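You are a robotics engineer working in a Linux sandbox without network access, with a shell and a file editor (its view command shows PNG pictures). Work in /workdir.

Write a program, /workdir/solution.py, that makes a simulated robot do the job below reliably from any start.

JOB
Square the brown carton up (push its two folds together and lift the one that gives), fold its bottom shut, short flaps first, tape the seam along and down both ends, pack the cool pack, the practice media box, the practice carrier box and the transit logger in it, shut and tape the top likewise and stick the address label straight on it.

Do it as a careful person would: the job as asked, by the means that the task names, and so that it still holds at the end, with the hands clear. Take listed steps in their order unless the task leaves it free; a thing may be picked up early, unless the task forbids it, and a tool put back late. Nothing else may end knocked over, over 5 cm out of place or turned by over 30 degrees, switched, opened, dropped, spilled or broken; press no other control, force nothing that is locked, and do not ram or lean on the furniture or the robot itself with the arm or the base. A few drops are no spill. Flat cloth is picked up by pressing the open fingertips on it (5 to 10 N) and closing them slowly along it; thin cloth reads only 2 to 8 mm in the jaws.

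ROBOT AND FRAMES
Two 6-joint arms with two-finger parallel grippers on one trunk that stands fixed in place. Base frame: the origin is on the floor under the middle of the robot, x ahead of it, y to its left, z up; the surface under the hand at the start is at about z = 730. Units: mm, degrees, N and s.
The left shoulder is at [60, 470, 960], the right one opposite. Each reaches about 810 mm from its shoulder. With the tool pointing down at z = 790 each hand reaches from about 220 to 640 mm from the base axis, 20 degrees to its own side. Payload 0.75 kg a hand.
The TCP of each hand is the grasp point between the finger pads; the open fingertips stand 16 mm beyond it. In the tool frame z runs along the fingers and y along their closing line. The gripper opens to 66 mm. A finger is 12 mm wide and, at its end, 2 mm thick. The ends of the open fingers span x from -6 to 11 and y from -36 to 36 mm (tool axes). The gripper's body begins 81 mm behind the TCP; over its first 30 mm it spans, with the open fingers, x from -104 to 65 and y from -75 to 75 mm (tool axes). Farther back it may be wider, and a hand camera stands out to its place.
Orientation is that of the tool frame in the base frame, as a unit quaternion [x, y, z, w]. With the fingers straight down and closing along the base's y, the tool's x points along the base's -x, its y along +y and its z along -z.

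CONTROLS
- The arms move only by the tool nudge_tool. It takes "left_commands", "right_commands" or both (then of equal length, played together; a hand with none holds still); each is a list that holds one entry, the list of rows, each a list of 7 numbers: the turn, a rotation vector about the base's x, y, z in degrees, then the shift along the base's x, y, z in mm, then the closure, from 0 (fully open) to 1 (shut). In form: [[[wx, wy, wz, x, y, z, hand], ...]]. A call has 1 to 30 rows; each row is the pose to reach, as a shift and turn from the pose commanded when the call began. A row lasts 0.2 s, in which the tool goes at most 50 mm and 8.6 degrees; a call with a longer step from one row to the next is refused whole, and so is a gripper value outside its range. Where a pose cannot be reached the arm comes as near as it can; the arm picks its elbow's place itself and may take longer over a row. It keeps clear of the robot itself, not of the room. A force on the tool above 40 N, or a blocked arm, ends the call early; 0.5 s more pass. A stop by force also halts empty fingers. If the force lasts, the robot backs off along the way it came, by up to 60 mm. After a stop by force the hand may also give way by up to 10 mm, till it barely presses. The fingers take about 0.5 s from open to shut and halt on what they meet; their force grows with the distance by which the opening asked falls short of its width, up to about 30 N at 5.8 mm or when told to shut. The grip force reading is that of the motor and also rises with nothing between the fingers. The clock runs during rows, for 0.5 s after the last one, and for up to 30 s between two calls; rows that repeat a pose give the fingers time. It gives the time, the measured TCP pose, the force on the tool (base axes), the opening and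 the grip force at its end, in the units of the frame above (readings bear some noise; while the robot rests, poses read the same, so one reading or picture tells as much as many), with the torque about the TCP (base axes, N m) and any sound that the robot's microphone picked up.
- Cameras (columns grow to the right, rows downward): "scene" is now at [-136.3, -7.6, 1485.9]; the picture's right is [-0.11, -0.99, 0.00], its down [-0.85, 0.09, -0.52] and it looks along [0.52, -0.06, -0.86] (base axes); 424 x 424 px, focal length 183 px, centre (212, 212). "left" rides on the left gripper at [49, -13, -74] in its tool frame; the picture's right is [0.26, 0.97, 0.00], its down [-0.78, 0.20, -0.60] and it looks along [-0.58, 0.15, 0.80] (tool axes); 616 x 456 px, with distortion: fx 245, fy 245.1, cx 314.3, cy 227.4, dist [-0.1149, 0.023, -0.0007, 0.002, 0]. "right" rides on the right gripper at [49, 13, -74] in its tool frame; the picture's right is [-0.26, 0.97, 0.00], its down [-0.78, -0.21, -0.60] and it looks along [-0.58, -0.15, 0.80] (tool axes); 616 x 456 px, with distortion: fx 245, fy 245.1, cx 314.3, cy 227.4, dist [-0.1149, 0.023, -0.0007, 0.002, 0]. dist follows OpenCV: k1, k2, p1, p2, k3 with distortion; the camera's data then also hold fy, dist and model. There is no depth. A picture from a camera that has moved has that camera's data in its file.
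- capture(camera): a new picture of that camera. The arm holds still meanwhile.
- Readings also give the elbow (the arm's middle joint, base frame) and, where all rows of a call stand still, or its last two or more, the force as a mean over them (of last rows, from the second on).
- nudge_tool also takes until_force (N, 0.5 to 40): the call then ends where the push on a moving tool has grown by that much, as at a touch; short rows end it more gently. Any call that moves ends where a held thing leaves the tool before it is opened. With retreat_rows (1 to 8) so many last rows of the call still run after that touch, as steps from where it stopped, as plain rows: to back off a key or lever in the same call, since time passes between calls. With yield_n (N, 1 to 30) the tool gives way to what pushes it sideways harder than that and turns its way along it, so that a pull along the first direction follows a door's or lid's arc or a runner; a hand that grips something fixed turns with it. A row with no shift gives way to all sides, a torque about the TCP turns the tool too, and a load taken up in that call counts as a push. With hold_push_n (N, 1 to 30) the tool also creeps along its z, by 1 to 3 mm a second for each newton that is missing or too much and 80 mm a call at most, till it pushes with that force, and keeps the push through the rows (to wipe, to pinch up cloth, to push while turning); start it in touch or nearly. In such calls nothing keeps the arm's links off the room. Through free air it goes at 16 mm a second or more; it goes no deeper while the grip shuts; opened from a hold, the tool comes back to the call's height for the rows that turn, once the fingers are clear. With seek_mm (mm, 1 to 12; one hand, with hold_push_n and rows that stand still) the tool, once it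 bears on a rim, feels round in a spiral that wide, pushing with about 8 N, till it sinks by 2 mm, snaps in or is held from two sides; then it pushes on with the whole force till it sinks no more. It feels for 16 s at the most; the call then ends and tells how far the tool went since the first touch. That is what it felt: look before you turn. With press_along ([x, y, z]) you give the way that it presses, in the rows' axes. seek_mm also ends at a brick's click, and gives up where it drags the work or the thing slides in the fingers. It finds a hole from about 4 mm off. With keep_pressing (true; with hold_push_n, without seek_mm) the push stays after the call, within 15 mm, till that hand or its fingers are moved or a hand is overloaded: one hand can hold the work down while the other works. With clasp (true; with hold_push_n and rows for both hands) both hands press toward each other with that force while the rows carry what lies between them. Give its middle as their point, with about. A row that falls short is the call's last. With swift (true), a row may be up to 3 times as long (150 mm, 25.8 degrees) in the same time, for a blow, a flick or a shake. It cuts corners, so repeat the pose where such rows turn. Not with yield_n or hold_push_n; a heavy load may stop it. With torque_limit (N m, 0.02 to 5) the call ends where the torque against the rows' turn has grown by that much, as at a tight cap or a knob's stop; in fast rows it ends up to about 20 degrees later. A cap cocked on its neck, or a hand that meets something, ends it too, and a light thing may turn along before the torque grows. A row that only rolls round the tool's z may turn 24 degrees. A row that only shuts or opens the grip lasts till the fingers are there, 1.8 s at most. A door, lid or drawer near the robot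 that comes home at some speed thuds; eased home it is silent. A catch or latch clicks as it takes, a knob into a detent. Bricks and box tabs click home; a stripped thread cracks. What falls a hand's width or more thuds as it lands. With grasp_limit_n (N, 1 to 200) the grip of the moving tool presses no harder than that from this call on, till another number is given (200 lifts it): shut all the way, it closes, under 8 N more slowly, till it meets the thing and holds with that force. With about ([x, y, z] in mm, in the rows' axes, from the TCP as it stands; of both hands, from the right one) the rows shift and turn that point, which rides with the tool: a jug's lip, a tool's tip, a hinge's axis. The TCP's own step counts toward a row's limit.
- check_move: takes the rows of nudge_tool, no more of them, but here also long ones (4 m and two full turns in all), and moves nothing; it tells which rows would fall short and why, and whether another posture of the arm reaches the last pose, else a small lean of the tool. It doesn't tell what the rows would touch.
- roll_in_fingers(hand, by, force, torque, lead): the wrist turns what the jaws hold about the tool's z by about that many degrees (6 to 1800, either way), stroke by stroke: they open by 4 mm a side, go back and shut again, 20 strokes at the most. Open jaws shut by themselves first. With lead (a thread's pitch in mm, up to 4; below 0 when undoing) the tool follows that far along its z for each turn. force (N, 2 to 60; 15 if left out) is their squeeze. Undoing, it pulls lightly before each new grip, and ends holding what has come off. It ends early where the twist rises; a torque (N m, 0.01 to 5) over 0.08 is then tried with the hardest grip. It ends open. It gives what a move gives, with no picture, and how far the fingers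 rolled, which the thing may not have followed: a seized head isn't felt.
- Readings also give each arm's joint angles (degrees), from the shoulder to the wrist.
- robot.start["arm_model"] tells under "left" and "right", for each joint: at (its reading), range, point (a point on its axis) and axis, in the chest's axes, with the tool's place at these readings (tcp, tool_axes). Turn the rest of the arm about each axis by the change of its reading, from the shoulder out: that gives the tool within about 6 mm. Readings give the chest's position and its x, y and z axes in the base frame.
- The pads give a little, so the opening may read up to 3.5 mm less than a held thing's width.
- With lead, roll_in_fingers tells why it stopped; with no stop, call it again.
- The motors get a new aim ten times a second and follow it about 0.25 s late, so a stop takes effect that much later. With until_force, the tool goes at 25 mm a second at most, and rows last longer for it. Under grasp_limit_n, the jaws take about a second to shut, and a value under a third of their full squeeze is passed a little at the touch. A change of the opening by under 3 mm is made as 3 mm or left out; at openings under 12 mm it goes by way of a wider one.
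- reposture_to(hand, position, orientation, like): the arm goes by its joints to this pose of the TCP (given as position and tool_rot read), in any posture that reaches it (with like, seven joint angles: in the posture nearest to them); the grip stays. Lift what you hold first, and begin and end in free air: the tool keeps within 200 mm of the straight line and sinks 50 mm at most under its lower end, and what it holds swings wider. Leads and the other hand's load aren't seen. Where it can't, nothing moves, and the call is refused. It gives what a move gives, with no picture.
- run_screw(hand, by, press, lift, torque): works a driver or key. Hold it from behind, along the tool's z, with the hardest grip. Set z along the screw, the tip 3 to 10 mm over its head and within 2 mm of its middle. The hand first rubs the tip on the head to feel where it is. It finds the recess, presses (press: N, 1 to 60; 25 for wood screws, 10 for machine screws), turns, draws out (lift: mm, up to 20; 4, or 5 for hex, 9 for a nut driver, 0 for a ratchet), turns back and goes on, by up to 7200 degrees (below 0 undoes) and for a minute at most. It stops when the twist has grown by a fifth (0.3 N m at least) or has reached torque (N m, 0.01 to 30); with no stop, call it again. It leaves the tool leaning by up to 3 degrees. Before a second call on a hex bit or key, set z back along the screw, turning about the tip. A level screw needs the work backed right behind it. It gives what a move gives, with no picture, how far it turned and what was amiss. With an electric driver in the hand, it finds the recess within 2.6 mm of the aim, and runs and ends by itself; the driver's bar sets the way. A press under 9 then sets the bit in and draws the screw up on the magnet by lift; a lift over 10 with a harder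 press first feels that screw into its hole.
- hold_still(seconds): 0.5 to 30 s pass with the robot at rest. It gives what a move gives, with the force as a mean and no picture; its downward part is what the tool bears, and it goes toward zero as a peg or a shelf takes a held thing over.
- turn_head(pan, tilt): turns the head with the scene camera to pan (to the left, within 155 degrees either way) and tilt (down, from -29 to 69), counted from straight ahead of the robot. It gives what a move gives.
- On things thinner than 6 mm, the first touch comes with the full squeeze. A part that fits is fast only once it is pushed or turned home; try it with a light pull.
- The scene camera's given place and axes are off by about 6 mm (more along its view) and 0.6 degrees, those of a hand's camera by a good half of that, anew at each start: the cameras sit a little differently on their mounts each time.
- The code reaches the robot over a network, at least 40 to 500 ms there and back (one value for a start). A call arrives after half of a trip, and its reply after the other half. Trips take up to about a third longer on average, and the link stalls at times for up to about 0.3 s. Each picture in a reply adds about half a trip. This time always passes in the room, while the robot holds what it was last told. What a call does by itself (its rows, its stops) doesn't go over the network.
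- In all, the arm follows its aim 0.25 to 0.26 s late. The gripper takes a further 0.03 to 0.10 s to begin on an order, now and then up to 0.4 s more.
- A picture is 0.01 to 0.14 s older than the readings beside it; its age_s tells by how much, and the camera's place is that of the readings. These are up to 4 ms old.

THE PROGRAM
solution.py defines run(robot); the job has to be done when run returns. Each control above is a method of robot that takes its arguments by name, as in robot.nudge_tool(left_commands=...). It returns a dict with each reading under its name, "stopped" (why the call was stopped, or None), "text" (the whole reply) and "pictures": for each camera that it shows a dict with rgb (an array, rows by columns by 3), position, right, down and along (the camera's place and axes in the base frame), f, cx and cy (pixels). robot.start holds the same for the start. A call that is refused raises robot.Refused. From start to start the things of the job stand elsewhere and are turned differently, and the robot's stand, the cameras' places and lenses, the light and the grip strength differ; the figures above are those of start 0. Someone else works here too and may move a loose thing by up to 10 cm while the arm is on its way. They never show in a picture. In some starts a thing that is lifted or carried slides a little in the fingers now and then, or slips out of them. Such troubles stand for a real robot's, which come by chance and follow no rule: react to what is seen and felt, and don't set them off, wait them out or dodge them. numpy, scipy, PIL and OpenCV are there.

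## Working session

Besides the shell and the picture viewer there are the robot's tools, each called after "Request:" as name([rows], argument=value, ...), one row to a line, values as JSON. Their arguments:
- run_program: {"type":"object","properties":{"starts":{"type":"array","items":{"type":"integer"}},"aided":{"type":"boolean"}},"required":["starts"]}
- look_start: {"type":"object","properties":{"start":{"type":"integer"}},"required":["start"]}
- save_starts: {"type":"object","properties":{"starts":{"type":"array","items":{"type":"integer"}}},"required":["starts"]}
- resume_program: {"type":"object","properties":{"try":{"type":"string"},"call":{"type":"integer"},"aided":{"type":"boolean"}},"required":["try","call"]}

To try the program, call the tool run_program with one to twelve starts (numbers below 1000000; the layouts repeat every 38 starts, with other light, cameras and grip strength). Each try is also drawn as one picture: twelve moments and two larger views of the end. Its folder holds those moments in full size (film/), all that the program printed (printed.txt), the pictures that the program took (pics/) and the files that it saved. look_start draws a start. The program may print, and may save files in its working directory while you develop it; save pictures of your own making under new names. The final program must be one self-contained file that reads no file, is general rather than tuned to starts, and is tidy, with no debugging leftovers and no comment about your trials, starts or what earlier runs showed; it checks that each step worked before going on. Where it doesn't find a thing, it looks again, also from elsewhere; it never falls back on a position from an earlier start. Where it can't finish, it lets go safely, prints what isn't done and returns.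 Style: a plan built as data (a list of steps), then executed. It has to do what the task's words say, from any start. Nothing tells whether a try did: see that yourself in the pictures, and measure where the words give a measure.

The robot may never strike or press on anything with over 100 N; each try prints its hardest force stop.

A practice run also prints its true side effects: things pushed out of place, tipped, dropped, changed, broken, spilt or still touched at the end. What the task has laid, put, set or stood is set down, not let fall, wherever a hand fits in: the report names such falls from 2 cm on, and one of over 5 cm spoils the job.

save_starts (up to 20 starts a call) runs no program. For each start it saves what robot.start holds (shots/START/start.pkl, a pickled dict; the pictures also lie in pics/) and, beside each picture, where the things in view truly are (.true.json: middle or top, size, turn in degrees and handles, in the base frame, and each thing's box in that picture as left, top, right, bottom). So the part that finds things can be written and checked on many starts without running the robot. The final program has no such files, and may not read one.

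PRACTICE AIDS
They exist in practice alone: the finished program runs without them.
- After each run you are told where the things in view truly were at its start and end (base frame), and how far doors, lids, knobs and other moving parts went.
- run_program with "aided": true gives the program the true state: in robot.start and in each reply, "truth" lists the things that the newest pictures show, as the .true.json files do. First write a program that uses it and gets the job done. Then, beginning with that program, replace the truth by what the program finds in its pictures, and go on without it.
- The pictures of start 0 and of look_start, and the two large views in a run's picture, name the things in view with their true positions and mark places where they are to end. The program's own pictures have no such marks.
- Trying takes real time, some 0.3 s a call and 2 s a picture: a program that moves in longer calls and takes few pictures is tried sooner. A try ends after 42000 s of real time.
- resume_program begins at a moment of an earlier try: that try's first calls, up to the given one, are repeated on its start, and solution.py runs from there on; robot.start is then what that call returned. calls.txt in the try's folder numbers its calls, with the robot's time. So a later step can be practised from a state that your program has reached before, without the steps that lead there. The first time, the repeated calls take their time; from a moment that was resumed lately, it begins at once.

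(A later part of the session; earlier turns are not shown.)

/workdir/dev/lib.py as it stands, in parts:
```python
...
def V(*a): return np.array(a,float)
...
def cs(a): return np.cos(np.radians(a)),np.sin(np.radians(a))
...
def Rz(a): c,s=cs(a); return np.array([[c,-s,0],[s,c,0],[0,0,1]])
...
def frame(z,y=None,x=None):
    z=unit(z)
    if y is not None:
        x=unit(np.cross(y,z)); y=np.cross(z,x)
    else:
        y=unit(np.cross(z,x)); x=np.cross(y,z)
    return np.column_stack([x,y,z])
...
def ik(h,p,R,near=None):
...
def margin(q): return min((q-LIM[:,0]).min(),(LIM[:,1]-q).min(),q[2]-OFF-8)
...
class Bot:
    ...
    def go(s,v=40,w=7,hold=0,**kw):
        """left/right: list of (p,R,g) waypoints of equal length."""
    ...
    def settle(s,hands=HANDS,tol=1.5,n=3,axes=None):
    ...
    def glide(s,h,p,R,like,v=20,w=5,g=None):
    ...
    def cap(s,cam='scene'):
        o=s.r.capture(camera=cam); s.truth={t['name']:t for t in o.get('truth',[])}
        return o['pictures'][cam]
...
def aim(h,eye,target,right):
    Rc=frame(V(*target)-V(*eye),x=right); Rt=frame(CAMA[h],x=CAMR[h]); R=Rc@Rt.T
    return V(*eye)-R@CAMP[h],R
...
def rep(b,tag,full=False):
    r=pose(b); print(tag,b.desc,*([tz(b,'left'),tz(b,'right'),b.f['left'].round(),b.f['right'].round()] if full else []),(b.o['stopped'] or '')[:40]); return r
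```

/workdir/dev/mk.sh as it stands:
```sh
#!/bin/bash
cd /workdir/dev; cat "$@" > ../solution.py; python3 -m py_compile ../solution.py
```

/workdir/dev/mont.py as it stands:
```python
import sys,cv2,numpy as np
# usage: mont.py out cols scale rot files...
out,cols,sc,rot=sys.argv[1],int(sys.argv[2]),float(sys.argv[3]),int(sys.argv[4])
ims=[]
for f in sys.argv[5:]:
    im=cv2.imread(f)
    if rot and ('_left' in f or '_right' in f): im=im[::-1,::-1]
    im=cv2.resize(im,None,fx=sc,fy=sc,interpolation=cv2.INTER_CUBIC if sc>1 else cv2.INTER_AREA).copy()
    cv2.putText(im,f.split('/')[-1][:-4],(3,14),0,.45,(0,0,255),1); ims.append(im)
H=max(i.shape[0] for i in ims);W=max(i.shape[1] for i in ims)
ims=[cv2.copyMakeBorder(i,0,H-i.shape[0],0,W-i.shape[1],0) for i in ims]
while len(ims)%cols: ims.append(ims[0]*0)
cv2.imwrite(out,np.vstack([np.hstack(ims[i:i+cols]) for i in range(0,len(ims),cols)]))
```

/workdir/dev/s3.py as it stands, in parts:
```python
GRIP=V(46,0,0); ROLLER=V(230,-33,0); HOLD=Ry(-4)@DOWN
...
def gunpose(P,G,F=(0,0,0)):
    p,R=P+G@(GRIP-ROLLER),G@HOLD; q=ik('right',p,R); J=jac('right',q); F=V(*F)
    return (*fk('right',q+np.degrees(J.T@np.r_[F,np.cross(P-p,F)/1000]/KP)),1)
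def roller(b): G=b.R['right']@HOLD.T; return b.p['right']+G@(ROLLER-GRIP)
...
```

Request:
resume_program(try="050_start3", call=93, aided=true)

```text
start 3: the program ran to its end; ended at 214 s after 33 calls; force stops 0; side effects: course carton back bottom is still touched; course carton front bottom is still touched; course gun is still touched; picture: runs/052_start3/film.png
truly, at the start (base frame, mm): brown carton middle [420.0, -15.0, 732.0], turned -90.0 degrees; cool pack middle [367.0, 174.0, 742.0], turned 162.0 degrees; brown carton inside top [375.0, -15.0, 808.0], turned -90.0 degrees; practice media box middle [363.0, 392.0, 749.0], turned -106.0 degrees; practice carrier box middle [549.0, 256.0, 743.0], turned -108.0 degrees; transit logger middle [432.0, 276.0, 739.0], turned 107.0 degrees; address label middle [375.0, -535.0, 806.0], turned -90.0 degrees; brown carton back bottom flap middle [331.0, -165.0, 741.0], turned to 0.0 degrees (shut 90.0, open 0.0); brown carton back wall middle [420.0, -165.0, 741.0], turned to 178.0 degrees (shut 90.0, open 0.0); brown carton front bottom flap middle [331.0, -15.0, 732.0], turned to 0.0 degrees (shut 90.0, open 0.0); brown carton left bottom flap middle [335.0, 20.0, 738.0], turned to 0.0 degrees (shut 90.0, open 0.0); brown carton left wall middle [420.0, 20.0, 738.0], turned to 2.0 degrees (shut 90.0, open 0.0); brown carton back top flap middle [509.0, -165.0, 741.0], turned to 0.0 degrees (shut 90.0, open 0.0); brown carton front top flap middle [509.0, -15.0, 732.0], turned to 0.0 degrees (shut 90.0, open 0.0); brown carton left top flap middle [505.0, 20.0, 738.0], turned to 0.0 degrees (shut 90.0, open 0.0); blue tape gun middle [444.0, -391.0, 759.0], turned 10.0 degrees
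truly, at the end (base frame, mm): brown carton middle [328.0, -40.0, 856.0], turned -87.0 degrees; cool pack middle [367.0, 191.0, 742.0], turned 166.0 degrees; brown carton inside top [404.0, -36.0, 901.0], turned -87.0 degrees; practice media box middle [363.0, 392.0, 749.0], turned -106.0 degrees; practice carrier box middle [549.0, 256.0, 743.0], turned -108.0 degrees; transit logger middle [432.0, 276.0, 739.0], turned 107.0 degrees; address label middle [375.0, -535.0, 806.0], turned -90.0 degrees; brown carton left bottom flap middle [402.0, 41.0, 903.0], turned to 90.0 degrees (shut 90.0, open 0.0); brown carton back bottom flap middle [443.0, -27.0, 907.0], turned to 90.3 degrees (shut 90.0, open 0.0); brown carton front bottom flap middle [366.0, -38.0, 907.0], turned to 90.3 degrees (shut 90.0, open 0.0); blue tape gun middle [422.0, -180.0, 1037.0], turned -78.0 degrees; brown carton back wall middle [481.0, -25.0, 856.0], turned to 87.6 degrees (shut 90.0, open 0.0); brown carton right bottom flap middle [407.0, -106.0, 903.0], turned to 90.0 degrees (shut 90.0, open 0.0); brown carton right wall middle [411.0, -144.0, 856.0], turned to 92.4 degrees (shut 90.0, open 0.0); brown carton front top flap middle [327.0, -40.0, 768.0], turned to -1.7 degrees (shut 90.0, open 0.0); brown carton right top flap middle [410.0, -144.0, 771.0], turned to 0.0 degrees (shut 90.0, open 0.0)
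truly, parts that move: brown carton back bottom flap turns from 90 (shut) to 0 (open) degrees: 0 at the start, 0 to 90.3 on the way, 90.3 at the end; brown carton back wall turns from 90 (shut) to 0 (open) degrees: 178 at the start, 87.6 to 178 on the way, 87.6 at the end; brown carton front bottom flap turns from 90 (shut) to 0 (open) degrees: 0 at the start, 0 to 90.3 on the way, 90.3 at the end; brown carton left bottom flap turns from 90 (shut) to 0 (open) degrees: 0 at the start, 0 to 90 on the way, 90 at the end; brown carton left wall turns from 90 (shut) to 0 (open) degrees: 2 at the start, 2 to 92.4 on the way, 92.4 at the end; brown carton back top flap turns from 90 (shut) to 0 (open) degrees: 0 at the start, 0 to 0 on the way, 0 at the end; brown carton front top flap turns from 90 (shut) to 0 (open) degrees: 0 at the start, -1.7 to 0 on the way, -1.7 at the end; brown carton left top flap turns from 90 (shut) to 0 (open) degrees: 0 at the start, 0 to 0 on the way, 0 at the end
start O=[402.5 -32.5 856.2] yaw=3.3 u=[ -0.1  -0.1 -57.3] roll=-0 th=92.4 bb=58 fb=56 lb=88 rb=88 
flat O=[403.5 -32.5 856.2] yaw=3.3 u=[ -0.1  -0.1 -57.3] roll=-0 th=92.4 bb=90 fb=90 lb=90 rb=90 [402.8  -1.5 907.8] [ 443.5 -204.8 1030.6] [ 1. -1. 32.] [ 1.  1. -5.] 
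grip roller [ 587.4 -418.   760.9] slip [ 0.4  1.7 -0.9] f [ 0. -0.  5.] m [0.15, 0.27, -0.11] gap 21.6  []
lift roller [ 579.  -418.3  818.8] slip [ 1.1  2.7 -1.9] f [  1.  -1. -10.] m [-0.1, 0.07, 0.0] gap 21.6  []
B t=188 r p=[ 426.2 -383.3 1048.2] e=[  2.5   1.1 -12.1] er=[-1.   2.7  0.5] f=[ 6.5  2.5 -5.4] gap=21.6 q=[  23  -20  150 -157   36   15] 
pre roller [ 411.6 -176.9  861.8] slip [-1.6 -2.7 -4.2] f [-1. -1. -6.] m [-0.15, 0.16, 0.1] gap 21.6  []
SOUND rip
press roller [ 414.3 -160.   865.1] slip [-1.4 -2.2 -3.2] f [-3. -9. -1.] m [-0.68, 0.12, 0.23] gap 21.6  []
 O=[404.2 -32.5 856.2] yaw=3.1 u=[ -0.1  -0.1 -57.3] roll=-0 th=92.4 bb=90 fb=90 lb=90 rb=90 ft=-1 
SOUND rip
up roller [ 413.7 -158.5  892. ] slip [-0.9 -1.5 -3.6] f [  2.  -4. -12.] m [-0.65, -0.21, 0.01] gap 21.8  []
 O=[404.3 -32.5 856.2] yaw=3.2 u=[ -0.1  -0.1 -57.3] roll=-0 th=92.4 bb=90 fb=90 lb=90 rb=90 ft=-1 
corner roller [ 412.5 -156.2  905.8] slip [-3.  -2.2 -3.1] f [-3. -7. -5.] m [-0.38, 0.06, 0.23] gap 21.8  []
 O=[404.3 -32.5 856.2] yaw=3.2 u=[ -0.1  -0.1 -57.3] roll=-0 th=92.4 bb=90 fb=90 lb=90 rb=90 ft=-1 
SOUND rip, rip
top roller [ 414.7 -109.   899.2] slip [-6.   9.8 -1.5] f [ -2. -13.  -5.] m [-0.99, -0.26, 0.01] gap 25.7  []
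 O=[404.3 -32.5 856.2] yaw=3.2 u=[ -0.1  -0.1 -57.3] roll=-0 th=92.4 bb=90 fb=90 lb=90 rb=90 ft=-1
```

```bash
cd /workdir; ls runs/052_start3/pics runs/052_start3/film; cat runs/052_start3/calls.txt | tail -24
```

```text
runs/052_start3/film:
00_150s.png
01_155s.png
02_158s.png
03_161s.png
04_168s.png
05_173s.png
06_192s.png
07_197s.png
08_201s.png
09_208s.png
10_214s.png
11_214s.png

runs/052_start3/pics:
120_scene.json
120_scene.png
122_scene.json
122_scene.png
124_scene.json
124_scene.png
130_scene.json
130_scene.png
132_scene.json
132_scene.png
142_right.json
142_right.png
144_right.json
144_right.png
145_scene.json
145_scene.png
147_right.json
147_right.png
148_scene.json
148_scene.png
150_right.json
150_right.png
151_scene.json
151_scene.png
153_right.json
153_right.png
154_scene.json
154_scene.png
103 168.3 s nudge_tool
104 168.5 s capture
105 172.5 s nudge_tool
106 172.7 s capture
107 176.0 s nudge_tool
108 182.7 s nudge_tool
109 188.0 s nudge_tool
110 190.5 s nudge_tool
111 191.4 s nudge_tool
112 192.4 s nudge_tool
113 193.3 s nudge_tool
114 193.5 s capture
115 196.5 s nudge_tool
116 196.7 s capture
117 197.0 s capture
118 200.4 s nudge_tool
119 200.6 s capture
120 200.9 s capture
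121 207.8 s nudge_tool
122 208.0 s capture
123 208.3 s capture
124 213.3 s nudge_tool
125 213.5 s capture
126 213.8 s capture
```

View /workdir/runs/052_start3/film.png

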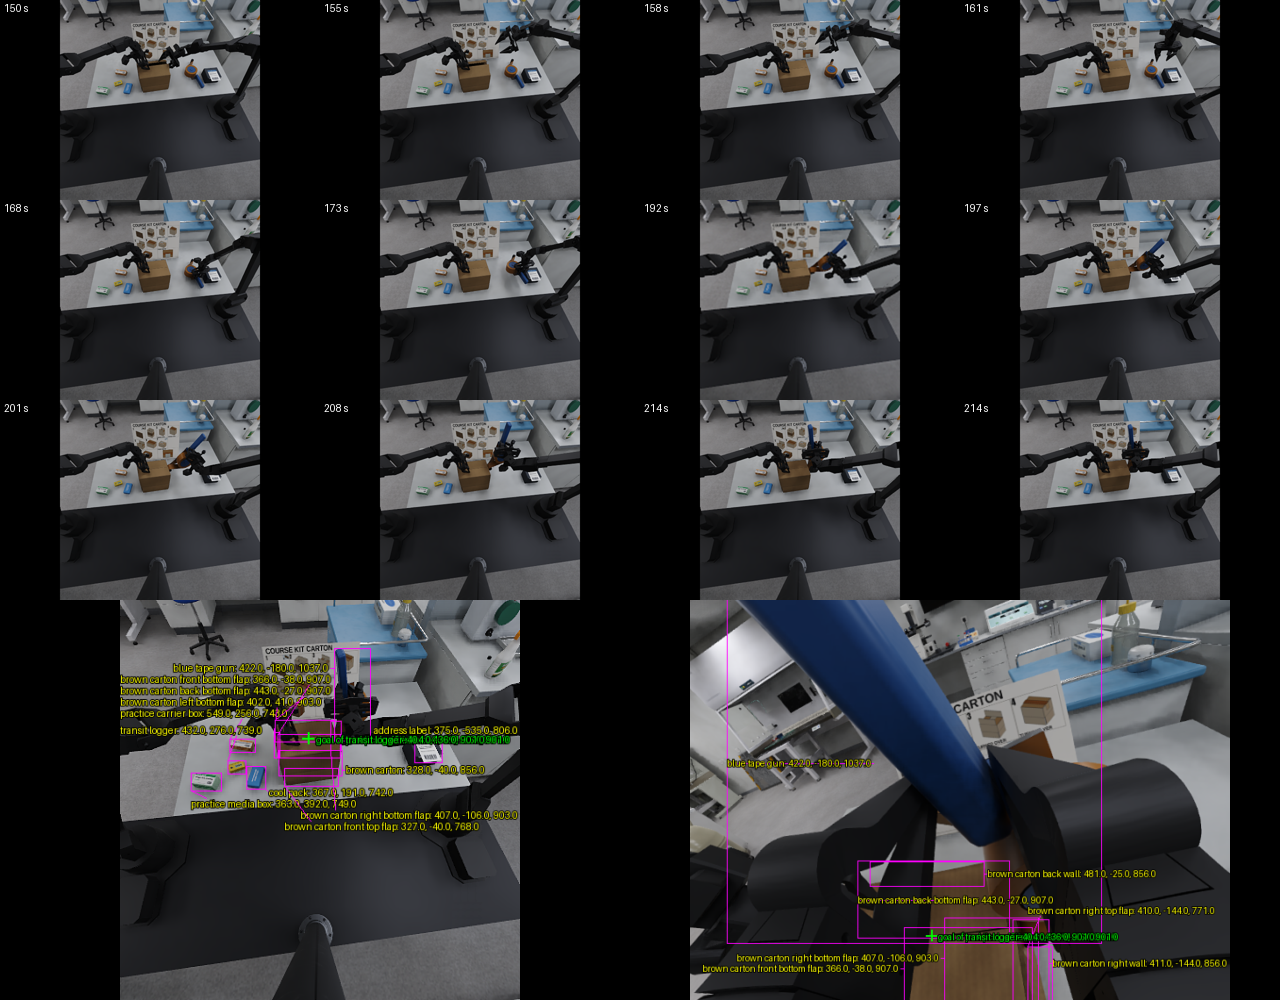

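```bash
cd /workdir; python -c "
from PIL import Image
import glob
for f in sorted(glob.glob('runs/052_start3/film/*'))[-2:]: print(f,Image.open(f).size)
"; cat dev/crop.py; python - <<'E'
from PIL import Image
import glob
fs=sorted(glob.glob('/workdir/runs/052_start3/pics/1[45]*_scene.png'))
ims=[Image.open(f).crop((170,70,300,200)).resize((520,520),Image.LANCZOS) for f in fs]
W=Image.new('RGB',(1040,1040))
for i,m in enumerate(ims[:4]): W.paste(m,(i%2*520,i//2*520))
W.save('/workdir/tmp/m.png')
E
```

```text
runs/052_start3/film/10_214s.png (640, 400)
runs/052_start3/film/11_214s.png (640, 400)
import cv2,glob,sys,numpy as np
pat,x0,x1,y0,y1,sc,cols=sys.argv[1],*map(int,sys.argv[2:6]),float(sys.argv[6]),int(sys.argv[7])
f=sorted(glob.glob(pat))
if len(sys.argv)>8: f=eval('f['+sys.argv[8]+']')
ims=[]
for x in f:
    im=cv2.resize(cv2.imread(x)[y0:y1,x0:x1],None,fx=sc,fy=sc,interpolation=cv2.INTER_CUBIC)
    if 'scene' not in x: im=im[::-1,::-1].copy()
    cv2.putText(im,x.split('/')[-1][:3],(2,12),0,.45,(0,0,255),1); ims.append(im)
while len(ims)%cols: ims.append(ims[0]*0)
cv2.imwrite('/workdir/tmp/m.png',np.vstack([np.hstack(ims[i:i+cols]) for i in range(0,len(ims),cols)]))
```

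View /workdir/tmp/m.png

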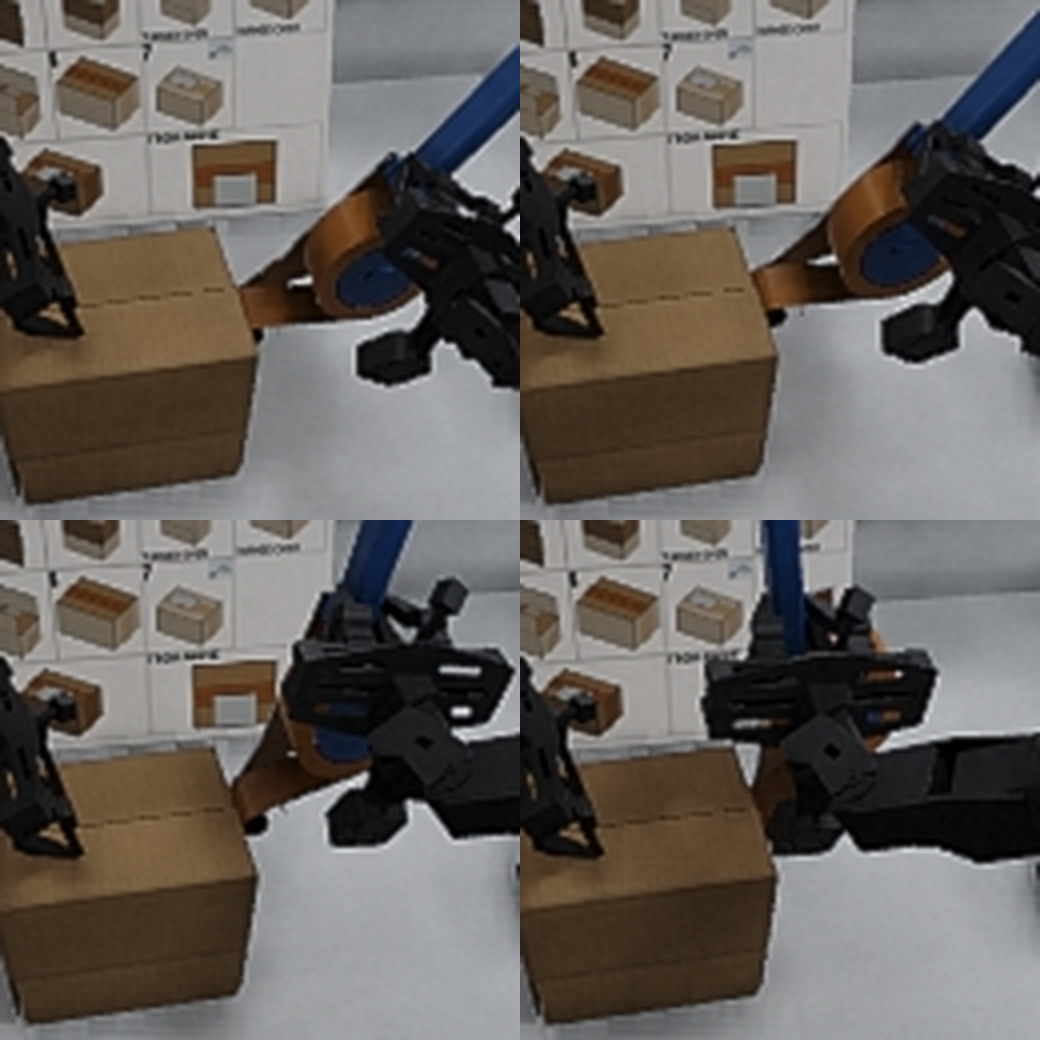

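```bash
cd /workdir
cat > dev/r.py <<'E'
def run(robot):
    b=Bot(robot); O,Q,th=rep(b,'start'); O[2]=908.5
    def at(y,z,hd,F=(0,0)):
        x=Q@V(0,*cs(hd)[::-1])*V(1,1,-1); G=frame(-Q@X,x=x)
        return gunpose(O+Q@V(0,y,z),G,Q@V(0,*F))
    def chk(tag):
        b.cap('right'); t=b.truth.get('blue tape gun'); G=b.R['right']@HOLD.T
        print(tag,'roller',Q.T@(roller(b)-O),'slip',t and G.T@(V(*t['centre'])-b.p['right'])+GRIP-V(93,17.5,0),'f',b.f['right'].round(),b.gap['right']); rep(b,'   '); b.cap('left')
    b.go(right=at(-145,-45,35)); b.settle('right')
    b.go(right=at(-125,-45,35,(4,0)),v=3); chk('press')
    b.go(right=at(-125,-10,35,(4,5)),v=3); chk('up')
    b.go(right=at(-122,22,30,(1,6)),v=3); chk('over')
    b.go(right=[at(-105,26,25,(3,4)),at(-80,14,15,(5,-4))],v=3); chk('corner')
    b.go(right=at(-50,12,10,(6,-8)),v=4); chk('top')
    p=b.p['left']; b.cp['left']=p.copy(); b.go(left=(p+V(0,10,25),),v=3); chk('lift')
    b.go(left=(p+V(0,150,120),),v=15); chk('away')
    b.go(right=at(0,12,10,(6,-12)),v=4); chk('mid')
E
dev/mk.sh lib.py s1.py s2.py s3.py r.py
```

```text
(no output)
```

Request:
resume_program(try="052_start3", call=113, aided=true)

```text
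start 3: the program ran to its end; ended at 235 s after 37 calls; force stops 0; side effects: course gun is still touched; picture: runs/053_start3/film.png
truly, at the start (base frame, mm): brown carton middle [420.0, -15.0, 732.0], turned -90.0 degrees; cool pack middle [367.0, 174.0, 742.0], turned 162.0 degrees; brown carton inside top [375.0, -15.0, 808.0], turned -90.0 degrees; practice media box middle [363.0, 392.0, 749.0], turned -106.0 degrees; practice carrier box middle [549.0, 256.0, 743.0], turned -108.0 degrees; transit logger middle [432.0, 276.0, 739.0], turned 107.0 degrees; address label middle [375.0, -535.0, 806.0], turned -90.0 degrees; brown carton back bottom flap middle [331.0, -165.0, 741.0], turned to 0.0 degrees (shut 90.0, open 0.0); brown carton back wall middle [420.0, -165.0, 741.0], turned to 178.0 degrees (shut 90.0, open 0.0); brown carton front bottom flap middle [331.0, -15.0, 732.0], turned to 0.0 degrees (shut 90.0, open 0.0); brown carton left bottom flap middle [335.0, 20.0, 738.0], turned to 0.0 degrees (shut 90.0, open 0.0); brown carton left wall middle [420.0, 20.0, 738.0], turned to 2.0 degrees (shut 90.0, open 0.0); brown carton back top flap middle [509.0, -165.0, 741.0], turned to 0.0 degrees (shut 90.0, open 0.0); brown carton front top flap middle [509.0, -15.0, 732.0], turned to 0.0 degrees (shut 90.0, open 0.0); brown carton left top flap middle [505.0, 20.0, 738.0], turned to 0.0 degrees (shut 90.0, open 0.0); blue tape gun middle [444.0, -391.0, 759.0], turned 10.0 degrees
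truly, at the end (base frame, mm): brown carton middle [322.0, 1.0, 856.0], turned -80.0 degrees; cool pack middle [367.0, 191.0, 742.0], turned 166.0 degrees; brown carton inside top [398.0, 14.0, 901.0], turned -80.0 degrees; practice media box middle [363.0, 392.0, 749.0], turned -106.0 degrees; practice carrier box middle [549.0, 256.0, 743.0], turned -108.0 degrees; transit logger middle [432.0, 276.0, 739.0], turned 107.0 degrees; address label middle [375.0, -535.0, 806.0], turned -90.0 degrees; blue tape gun middle [399.0, -82.0, 1039.0], turned 98.0 degrees; brown carton left bottom flap middle [387.0, 90.0, 903.0], turned to 90.0 degrees (shut 90.0, open 0.0); brown carton left wall middle [379.0, 127.0, 856.0], turned to 92.4 degrees (shut 90.0, open 0.0); brown carton back bottom flap middle [435.0, 26.0, 907.0], turned to 90.3 degrees (shut 90.0, open 0.0); brown carton front bottom flap middle [360.0, 7.0, 907.0], turned to 90.3 degrees (shut 90.0, open 0.0); brown carton back wall middle [473.0, 33.0, 856.0], turned to 87.6 degrees (shut 90.0, open 0.0); brown carton left top flap middle [379.0, 127.0, 772.0], turned to 0.0 degrees (shut 90.0, open 0.0); brown carton front top flap middle [323.0, 1.0, 768.0], turned to 0.5 degrees (shut 90.0, open 0.0)
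truly, parts that move: brown carton back bottom flap turns from 90 (shut) to 0 (open) degrees: 0 at the start, 0 to 90.3 on the way, 90.3 at the end; brown carton back wall turns from 90 (shut) to 0 (open) degrees: 178 at the start, 87.6 to 178 on the way, 87.6 at the end; brown carton front bottom flap turns from 90 (shut) to 0 (open) degrees: 0 at the start, 0 to 90.3 on the way, 90.3 at the end; brown carton left bottom flap turns from 90 (shut) to 0 (open) degrees: 0 at the start, 0 to 90 on the way, 90 at the end; brown carton left wall turns from 90 (shut) to 0 (open) degrees: 2 at the start, 2 to 92.4 on the way, 92.4 at the end; brown carton back top flap turns from 90 (shut) to 0 (open) degrees: 0 at the start, 0 to 0 on the way, 0 at the end; brown carton front top flap turns from 90 (shut) to 0 (open) degrees: 0 at the start, -1.6 to 3.5 on the way, 0.5 at the end; brown carton left top flap turns from 90 (shut) to 0 (open) degrees: 0 at the start, 0 to 0 on the way, 0 at the end
start O=[404.  -32.5 856.1] yaw=3.1 u=[ -0.   -0.  -57.3] roll=-0 th=92.4 bb=90 fb=90 lb=90 rb=90 ft=-1 
SOUND rip
press roller [   3.1 -128.6  -39.1] slip [-1.5 -2.7 -3. ] f [-2. -8. -2.] 21.6
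    O=[404.2 -32.5 856.2] yaw=3.1 u=[ -0.1  -0.1 -57.3] roll=-0 th=92.4 bb=90 fb=90 lb=90 rb=90 ft=-1 
SOUND rip, rip
up roller [   8.3 -123.5   -2.1] slip [-0.8 -0.4 -3.7] f [  1.  -3. -11.] 22.1
    O=[404.4 -32.5 856.1] yaw=3.2 u=[ -0.   -0.  -57.3] roll=-0 th=92.4 bb=90 fb=90 lb=90 rb=90 ft=-1 
over roller [   7.8 -111.6   38.7] slip [-2.3 -0.5 -3.5] f [ 1.  1. -9.] 22.1
    O=[404.4 -32.5 856.1] yaw=3.2 u=[ -0.   -0.  -57.3] roll=-0 th=92.4 bb=90 fb=90 lb=90 rb=90 ft=-1 
corner roller [ -7.5 -60.5  16.3] slip [-1.2 -2.9 -1.6] f [-2. -6. -2.] 21.6
    O=[404.4 -32.5 856.1] yaw=3.2 u=[ -0.   -0.  -57.3] roll=-0 th=92.4 bb=90 fb=90 lb=90 rb=90 ft=-1 
SOUND snap, rip, rip
top roller [ -9.4 -23.3  14.4] slip [-1.  -4.1 -0.4] f [-1. -5.  2.] 21.6
    O=[404.3 -32.5 856.2] yaw=3.1 u=[ -0.1  -0.1 -57.3] roll=-0 th=92.4 bb=90 fb=90 lb=90 rb=90 ft=-1 
lift roller [-12.9 -20.2  13. ] slip [-1.3 -4.  -0.3] f [-2. -5.  1.] 21.6
    O=[395.6 -28.6 856.2] yaw=3.1 u=[ -0.1  -0.1 -57.3] roll=-0 th=92.4 bb=90 fb=90 lb=90 ft=3 
SOUND rip
away roller [-12.8 -19.6  13. ] slip [-1.5 -3.8 -0.2] f [-2. -5.  1.] 21.6
    O=[397.4  16.9 856.1] yaw=9.5 u=[ -0.1   0.  -57.3] roll=0 th=92.4 bb=90 fb=90 lb=90 rb=90 
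SOUND rip
mid roller [-11.   30.2   9.1] slip [-1.2 -6.4  1.4] f [-1. -6.  6.] 22.1
    O=[397.5  16.9 856.3] yaw=9.5 u=[ -0.1   0.  -57.3] roll=0 th=92.4 bb=90 fb=90 lb=90
```

```bash
cd /workdir; python dev/mont.py tmp/m.png 3 0.75 1 $(ls runs/053_start3/pics/*_left.png | tail -7) $(ls runs/053_start3/pics/*_right.png | tail -2); python - <<'E'
from PIL import Image
import glob
fs=sorted(glob.glob('/workdir/runs/053_start3/pics/*_scene.png'))[-6:]
ims=[Image.open(f).crop((140,60,270,190)).resize((455,455),Image.LANCZOS) for f in fs]
W=Image.new('RGB',(455*3,910))
for i,m in enumerate(ims): W.paste(m,(i%3*455,i//3*455))
W.save('/workdir/tmp/m2.png')
E
```

```text
(no output)
```

View /workdir/tmp/m.png

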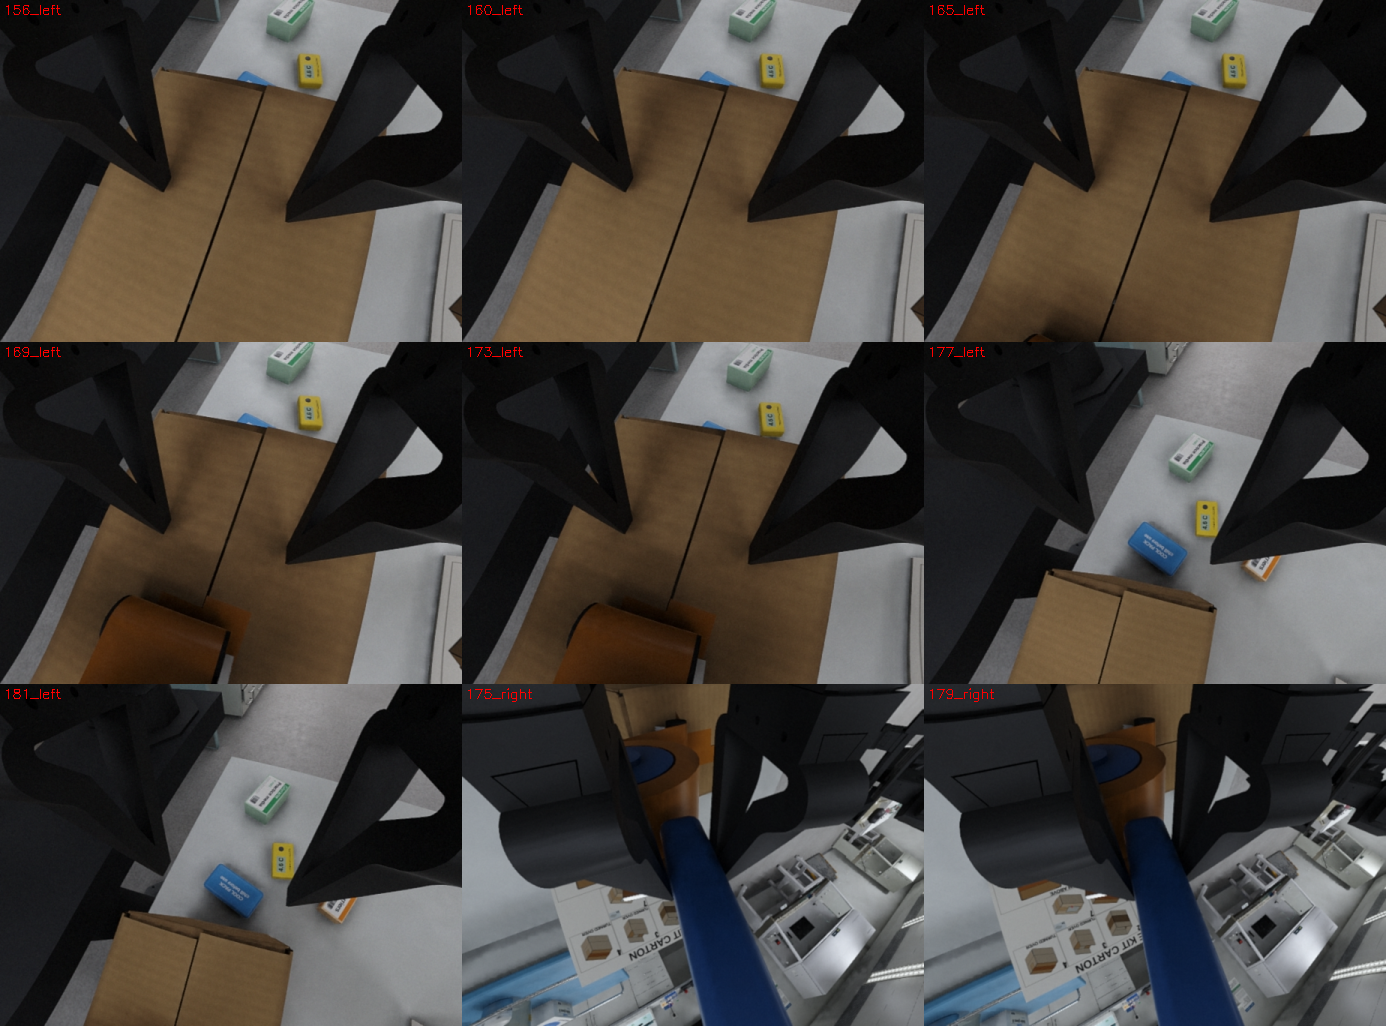

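View /workdir/tmp/m2.png

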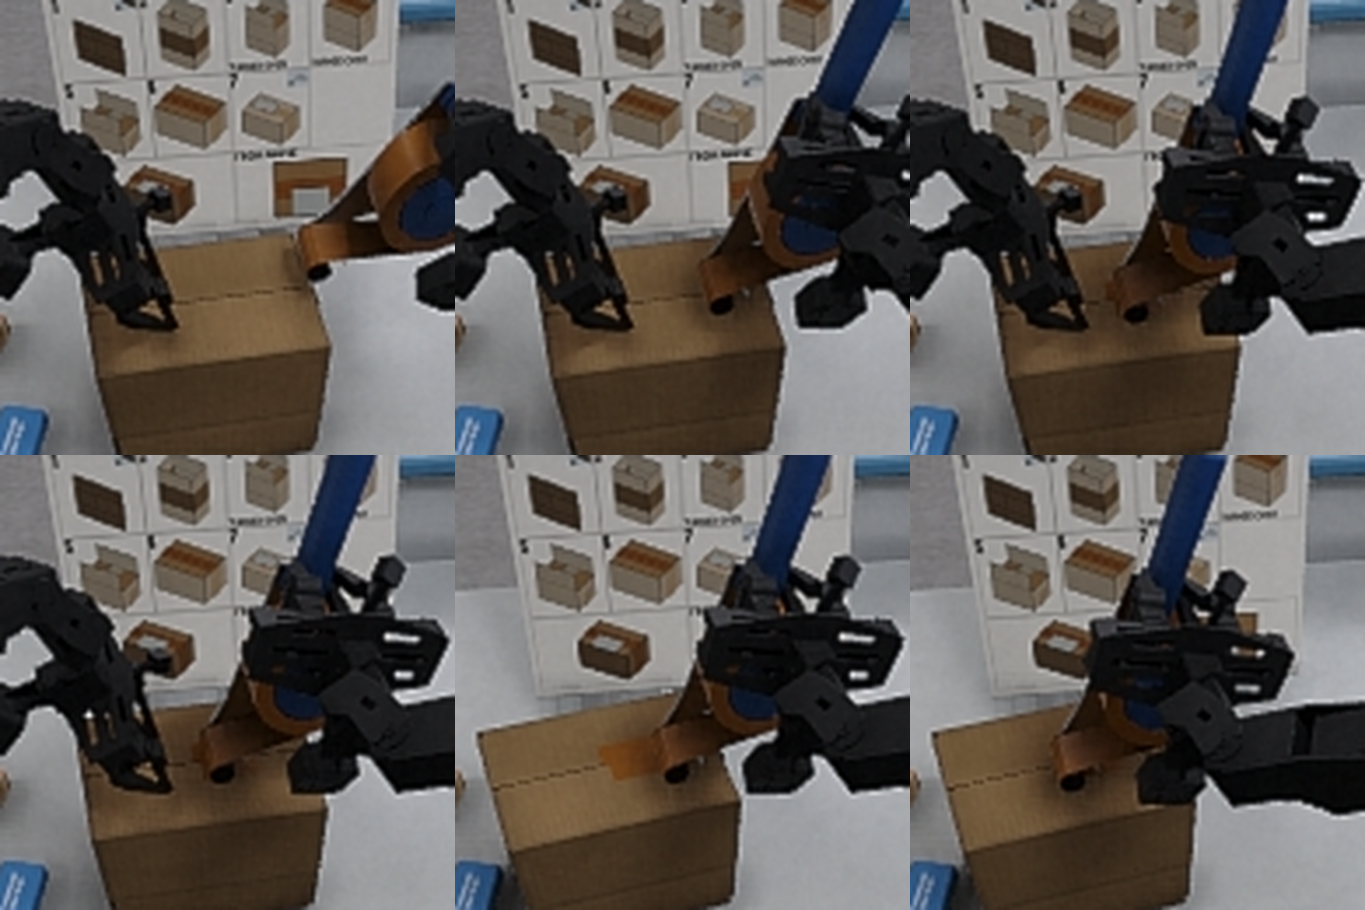

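```bash
cd /workdir; tail -38 runs/053_start3/calls.txt | grep -n nudge; ls runs/053_start3
```

```text
1:113 193.3 s nudge_tool
3:115 194.6 s nudge_tool
4:116 195.5 s nudge_tool
5:117 196.4 s nudge_tool
6:118 199.3 s nudge_tool
10:122 204.2 s nudge_tool
14:126 208.8 s nudge_tool
18:130 216.6 s nudge_tool
19:131 218.1 s nudge_tool
23:135 222.4 s nudge_tool
27:139 225.8 s nudge_tool
31:143 229.9 s nudge_tool
35:147 234.1 s nudge_tool
calls.txt
film
film.png
pics
printed.txt
solution.py
```

```bash
cd /workdir; cat >> dev/s3.py <<'E'
def taper(b,O,Q):
    def at(y,z,hd,F=(0,0),x=0):
        G=frame(-Q@X,x=Q@V(0,*cs(hd)[::-1])*V(1,1,-1))
        return gunpose(O+Q@V(x,y,z),G,Q@V(0,*F))
    def chk(tag,more=False):
        G=b.R['right']@HOLD.T; t=None
        if more: b.cap('right'); t=b.truth.get('blue tape gun')
        x=Q.T@G[:,0]
        print(tag,'roller',Q.T@(roller(b)-O),'hd %.0f'%np.degrees(np.arctan2(x[1],-x[2])),'f',(Q.T@b.f['right']).round(),b.gap['right'],t and G.T@(V(*t['centre'])-b.p['right'])+GRIP-V(93,17.5,0) if more else '',(b.o['stopped'] or '')[:50])
    return at,chk
E
cat > dev/r.py <<'E'
def run(robot):
    b=Bot(robot); O,Q,th=rep(b,'start'); O[2]=908.5; at,chk=taper(b,O,Q)
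    for z in (25,40,60,90): b.go(right=at(30,z,10),v=5); chk(z)
    b.go(right=at(-150,120,10),v=15); chk('back'); b.cap('right'); rep(b,'')
    b.go(right=at(-260,100,35),v=15); b.cap('right'); b.cap()
    b.go(left=aim('left',O+V(0,0,190),O,(0,1,0))); b.cap('left')
    b.go(left=aim('left',O+V(-60,-200,130),O+V(0,-110,-20),(0,1,0))); b.cap('left')
E
dev/mk.sh lib.py s1.py s2.py s3.py r.py
```

```text
(no output)
```

Request:
resume_program(try="053_start3", call=147, aided=true)

```text
start 3: the program ran to its end; ended at 256 s after 15 calls; force stops 0; side effects: course gun is still touched; picture: runs/054_start3/film.png
truly, at the start (base frame, mm): brown carton middle [420.0, -15.0, 732.0], turned -90.0 degrees; cool pack middle [367.0, 174.0, 742.0], turned 162.0 degrees; brown carton inside top [375.0, -15.0, 808.0], turned -90.0 degrees; practice media box middle [363.0, 392.0, 749.0], turned -106.0 degrees; practice carrier box middle [549.0, 256.0, 743.0], turned -108.0 degrees; transit logger middle [432.0, 276.0, 739.0], turned 107.0 degrees; address label middle [375.0, -535.0, 806.0], turned -90.0 degrees; brown carton back bottom flap middle [331.0, -165.0, 741.0], turned to 0.0 degrees (shut 90.0, open 0.0); brown carton back wall middle [420.0, -165.0, 741.0], turned to 178.0 degrees (shut 90.0, open 0.0); brown carton front bottom flap middle [331.0, -15.0, 732.0], turned to 0.0 degrees (shut 90.0, open 0.0); brown carton left bottom flap middle [335.0, 20.0, 738.0], turned to 0.0 degrees (shut 90.0, open 0.0); brown carton left wall middle [420.0, 20.0, 738.0], turned to 2.0 degrees (shut 90.0, open 0.0); brown carton back top flap middle [509.0, -165.0, 741.0], turned to 0.0 degrees (shut 90.0, open 0.0); brown carton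 front top flap middle [509.0, -15.0, 732.0], turned to 0.0 degrees (shut 90.0, open 0.0); brown carton left top flap middle [505.0, 20.0, 738.0], turned to 0.0 degrees (shut 90.0, open 0.0); blue tape gun middle [444.0, -391.0, 759.0], turned 10.0 degrees
truly, at the end (base frame, mm): brown carton middle [322.0, 1.0, 856.0], turned -80.0 degrees; cool pack middle [367.0, 191.0, 742.0], turned 166.0 degrees; brown carton inside top [398.0, 14.0, 901.0], turned -80.0 degrees; practice media box middle [363.0, 392.0, 749.0], turned -106.0 degrees; practice carrier box middle [549.0, 256.0, 743.0], turned -108.0 degrees; transit logger middle [432.0, 276.0, 739.0], turned 107.0 degrees; address label middle [375.0, -535.0, 806.0], turned -90.0 degrees; blue tape gun middle [463.0, -353.0, 1074.0], turned 104.0 degrees; brown carton left bottom flap middle [387.0, 90.0, 903.0], turned to 90.0 degrees (shut 90.0, open 0.0); brown carton back bottom flap middle [435.0, 26.0, 907.0], turned to 90.3 degrees (shut 90.0, open 0.0); brown carton front bottom flap middle [360.0, 7.0, 907.0], turned to 90.3 degrees (shut 90.0, open 0.0); brown carton left wall middle [379.0, 127.0, 856.0], turned to 92.4 degrees (shut 90.0, open 0.0); brown carton right bottom flap middle [408.0, -56.0, 903.0], turned to 90.0 degrees (shut 90.0, open 0.0); brown carton back wall middle [473.0, 33.0, 856.0], turned to 87.6 degrees (shut 90.0, open 0.0); brown carton right wall middle [416.0, -93.0, 856.0], turned to 92.4 degrees (shut 90.0, open 0.0); brown carton front top flap middle [323.0, 1.0, 768.0], turned to 0.5 degrees (shut 90.0, open 0.0)
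truly, parts that move: brown carton back bottom flap turns from 90 (shut) to 0 (open) degrees: 0 at the start, 0 to 90.3 on the way, 90.3 at the end; brown carton back wall turns from 90 (shut) to 0 (open) degrees: 178 at the start, 87.6 to 178 on the way, 87.6 at the end; brown carton front bottom flap turns from 90 (shut) to 0 (open) degrees: 0 at the start, 0 to 90.3 on the way, 90.3 at the end; brown carton left bottom flap turns from 90 (shut) to 0 (open) degrees: 0 at the start, 0 to 90 on the way, 90 at the end; brown carton left wall turns from 90 (shut) to 0 (open) degrees: 2 at the start, 2 to 92.4 on the way, 92.4 at the end; brown carton back top flap turns from 90 (shut) to 0 (open) degrees: 0 at the start, 0 to 0 on the way, 0 at the end; brown carton front top flap turns from 90 (shut) to 0 (open) degrees: 0 at the start, -1.6 to 3.5 on the way, 0.5 at the end; brown carton left top flap turns from 90 (shut) to 0 (open) degrees: 0 at the start, 0 to 0 on the way, 0 at the end
SOUND rip
start O=[397.4  17.  856.1] yaw=9.5 u=[ -0.1  -0.  -57.3] roll=-0 th=92.4 bb=90 fb=90 lb=90 rb=90 
SOUND rip, rip
25 roller [-4.1 18.3 10.8] hd 6 f [-5. -6. -1.] 22.1  
40 roller [-8.5 14.6 11.6] hd 4 f [-2. -2. -5.] 22.1  
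60 roller [-9.7 15.  19.9] hd 3 f [-0.  1. -8.] 21.8  
90 roller [-7.8 18.  44.6] hd 3 f [ 3.  2. -7.] 21.8  
SOUND snap
back roller [  -5.9 -157.5   93.5] hd 5 f [ 4.  6. -2.] 21.6  
 O=[397.4  17.  856.1] yaw=9.5 u=[ -0.1  -0.  -57.3] roll=-0 th=92.4 bb=90 fb=90 lb=90 rb=90 
LIMIT left -8.0 [ 45.   60.7  11.2  33.8 130.8  47.4]
TEXT ['left hand out of reach, approached as far as the arm can: row 12 (row 12: joint 5 at its end (1 is at the shoulder); short by 10.0 mm and 6.0 degrees)']
LIMIT left -8.0 [ 62.2  65.8  11.2   6.2 132.   64.9]
TEXT ['left hand out of reach, approached as far as the arm can: row 1 (row 1: joint 5 at its end (1 is at the shoulder); short by 26.0 mm and 6.0 degrees)']
```

```bash
cd /workdir; python dev/mont.py tmp/m.png 2 1 1 $(ls runs/054_start3/pics/*_left.png | tail -2) $(ls runs/054_start3/pics/*_right.png | tail -2); python dev/crop.py 'runs/054_start3/pics/*_scene.png' 130 290 70 200 4 2 -2: ; cp tmp/m.png tmp/m2.png; python dev/mont.py tmp/m.png 2 1 1 $(ls runs/054_start3/pics/*_left.png | tail -2) $(ls runs/054_start3/pics/*_right.png | tail -2)
```

```text
(no output)
```

View /workdir/tmp/m.png

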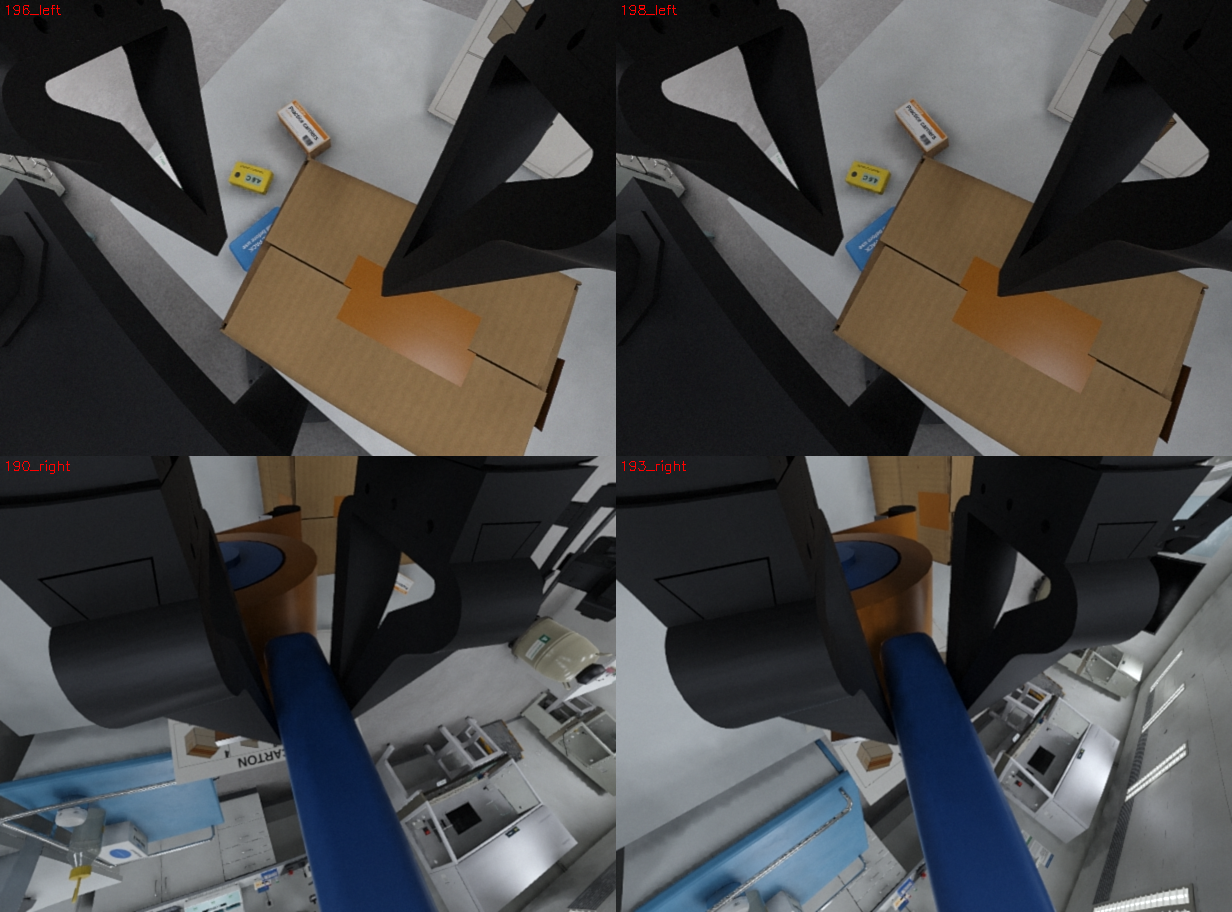

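View /workdir/tmp/m2.png

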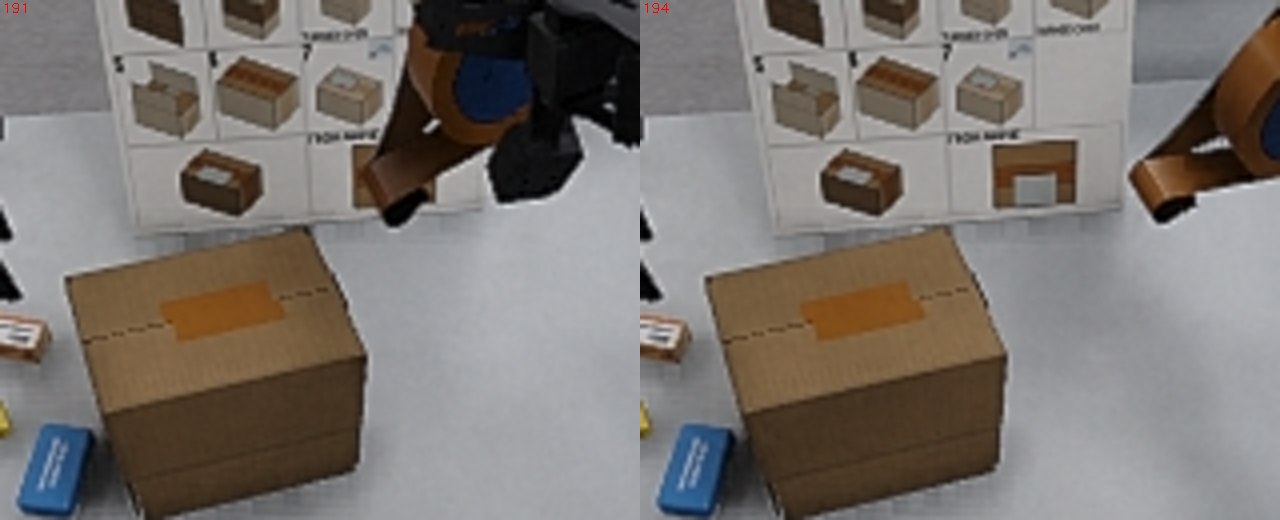

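```bash
cd /workdir
tail -16 runs/054_start3/calls.txt; cat > dev/t.py <<'E'
exec(open('dev/lib.py').read()); exec(open('dev/s3.py').read())
for c,psi in [((400,-40),0),((400,-100),0),((400,-60),20),((400,-60),30),((420,-60),30),((400,-60),45),((400,-40),60),((400,-40),90)]:
  for top in (908,838):
    O=V(*c,top); Q=Rz(psi); at,_=taper(None,O,Q)
    P=[(-145,-50,8),(-124,-50,8),(-124,12,8),(-60,12,0),(0,12,-10),(60,12,-20),(112,12,-30),(124,0,-45),(124,-50,-48),(150,-40,-30)]
    for q0 in (V(28,-26,154,-140,42,4),V(28,-26,154,40,-42,-170),V(28,-26,154,140,42,90),V(28,-26,154,-40,-42,-90)):
      q=q0; ms=[]; qs=[]
      for a,b_ in zip(P,P[1:]):
        for k in np.linspace(0,1,6):
          p,R,g=at(*(V(*a)*(1-k)+V(*b_)*k)); q1=ik('right',p,R,q); ms.append(min(margin(q1),60-abs(q1-q).max() if qs else 99)); q=q1; qs.append(q)
      if min(ms)>0: print(c,psi,top,round(min(ms)),qs[0].round(),qs[len(qs)//2].round(),qs[-1].round())
E
python dev/t.py | uniq
```

```text
147 234.1 s nudge_tool
148 234.3 s capture
149 238.1 s nudge_tool
150 239.4 s nudge_tool
151 241.0 s nudge_tool
152 242.9 s nudge_tool
153 246.2 s nudge_tool
154 246.4 s capture
155 246.7 s capture
156 250.2 s nudge_tool
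157 250.4 s capture
158 250.7 s capture
159 253.9 s nudge_tool
160 254.2 s capture
161 255.2 s nudge_tool
162 255.4 s capture
(400, -60) 20 908 13 [  34.   -1.  136. -160.   42.   -6.] [  72.   16.   96. -102.   54.  -82.] [  82.   47.   55.  -92.   64. -108.]
(400, -60) 20 908 1 [ 34.  -1. 136.  20. -42. 174.] [ 72.  16.  96.  78. -54.  98.] [ 82.  47.  55.  88. -64.  72.]
(400, -60) 20 908 13 [  34.   -1.  136. -160.   42.   -6.] [  72.   16.   96. -102.   54.  -82.] [  82.   47.   55.  -92.   64. -108.]
(400, -60) 20 838 6 [  34.   12.  139. -164.   58.    0.] [  72.   22.  101. -109.   57.  -68.] [ 82.  53.  59. -97.  65. -98.]
(400, -40) 90 908 9 [23. 61. 29. 86. 68. 99.] [ 39.   7. 109. 106.  52.  44.] [ 63.  -3. 137. 143.  46.  -5.]
(400, -40) 90 838 5 [23. 65. 36. 90. 67. 88.] [ 39.  14. 115. 115.  57.  29.] [ 63.  10. 140. 150.  60. -16.]
```

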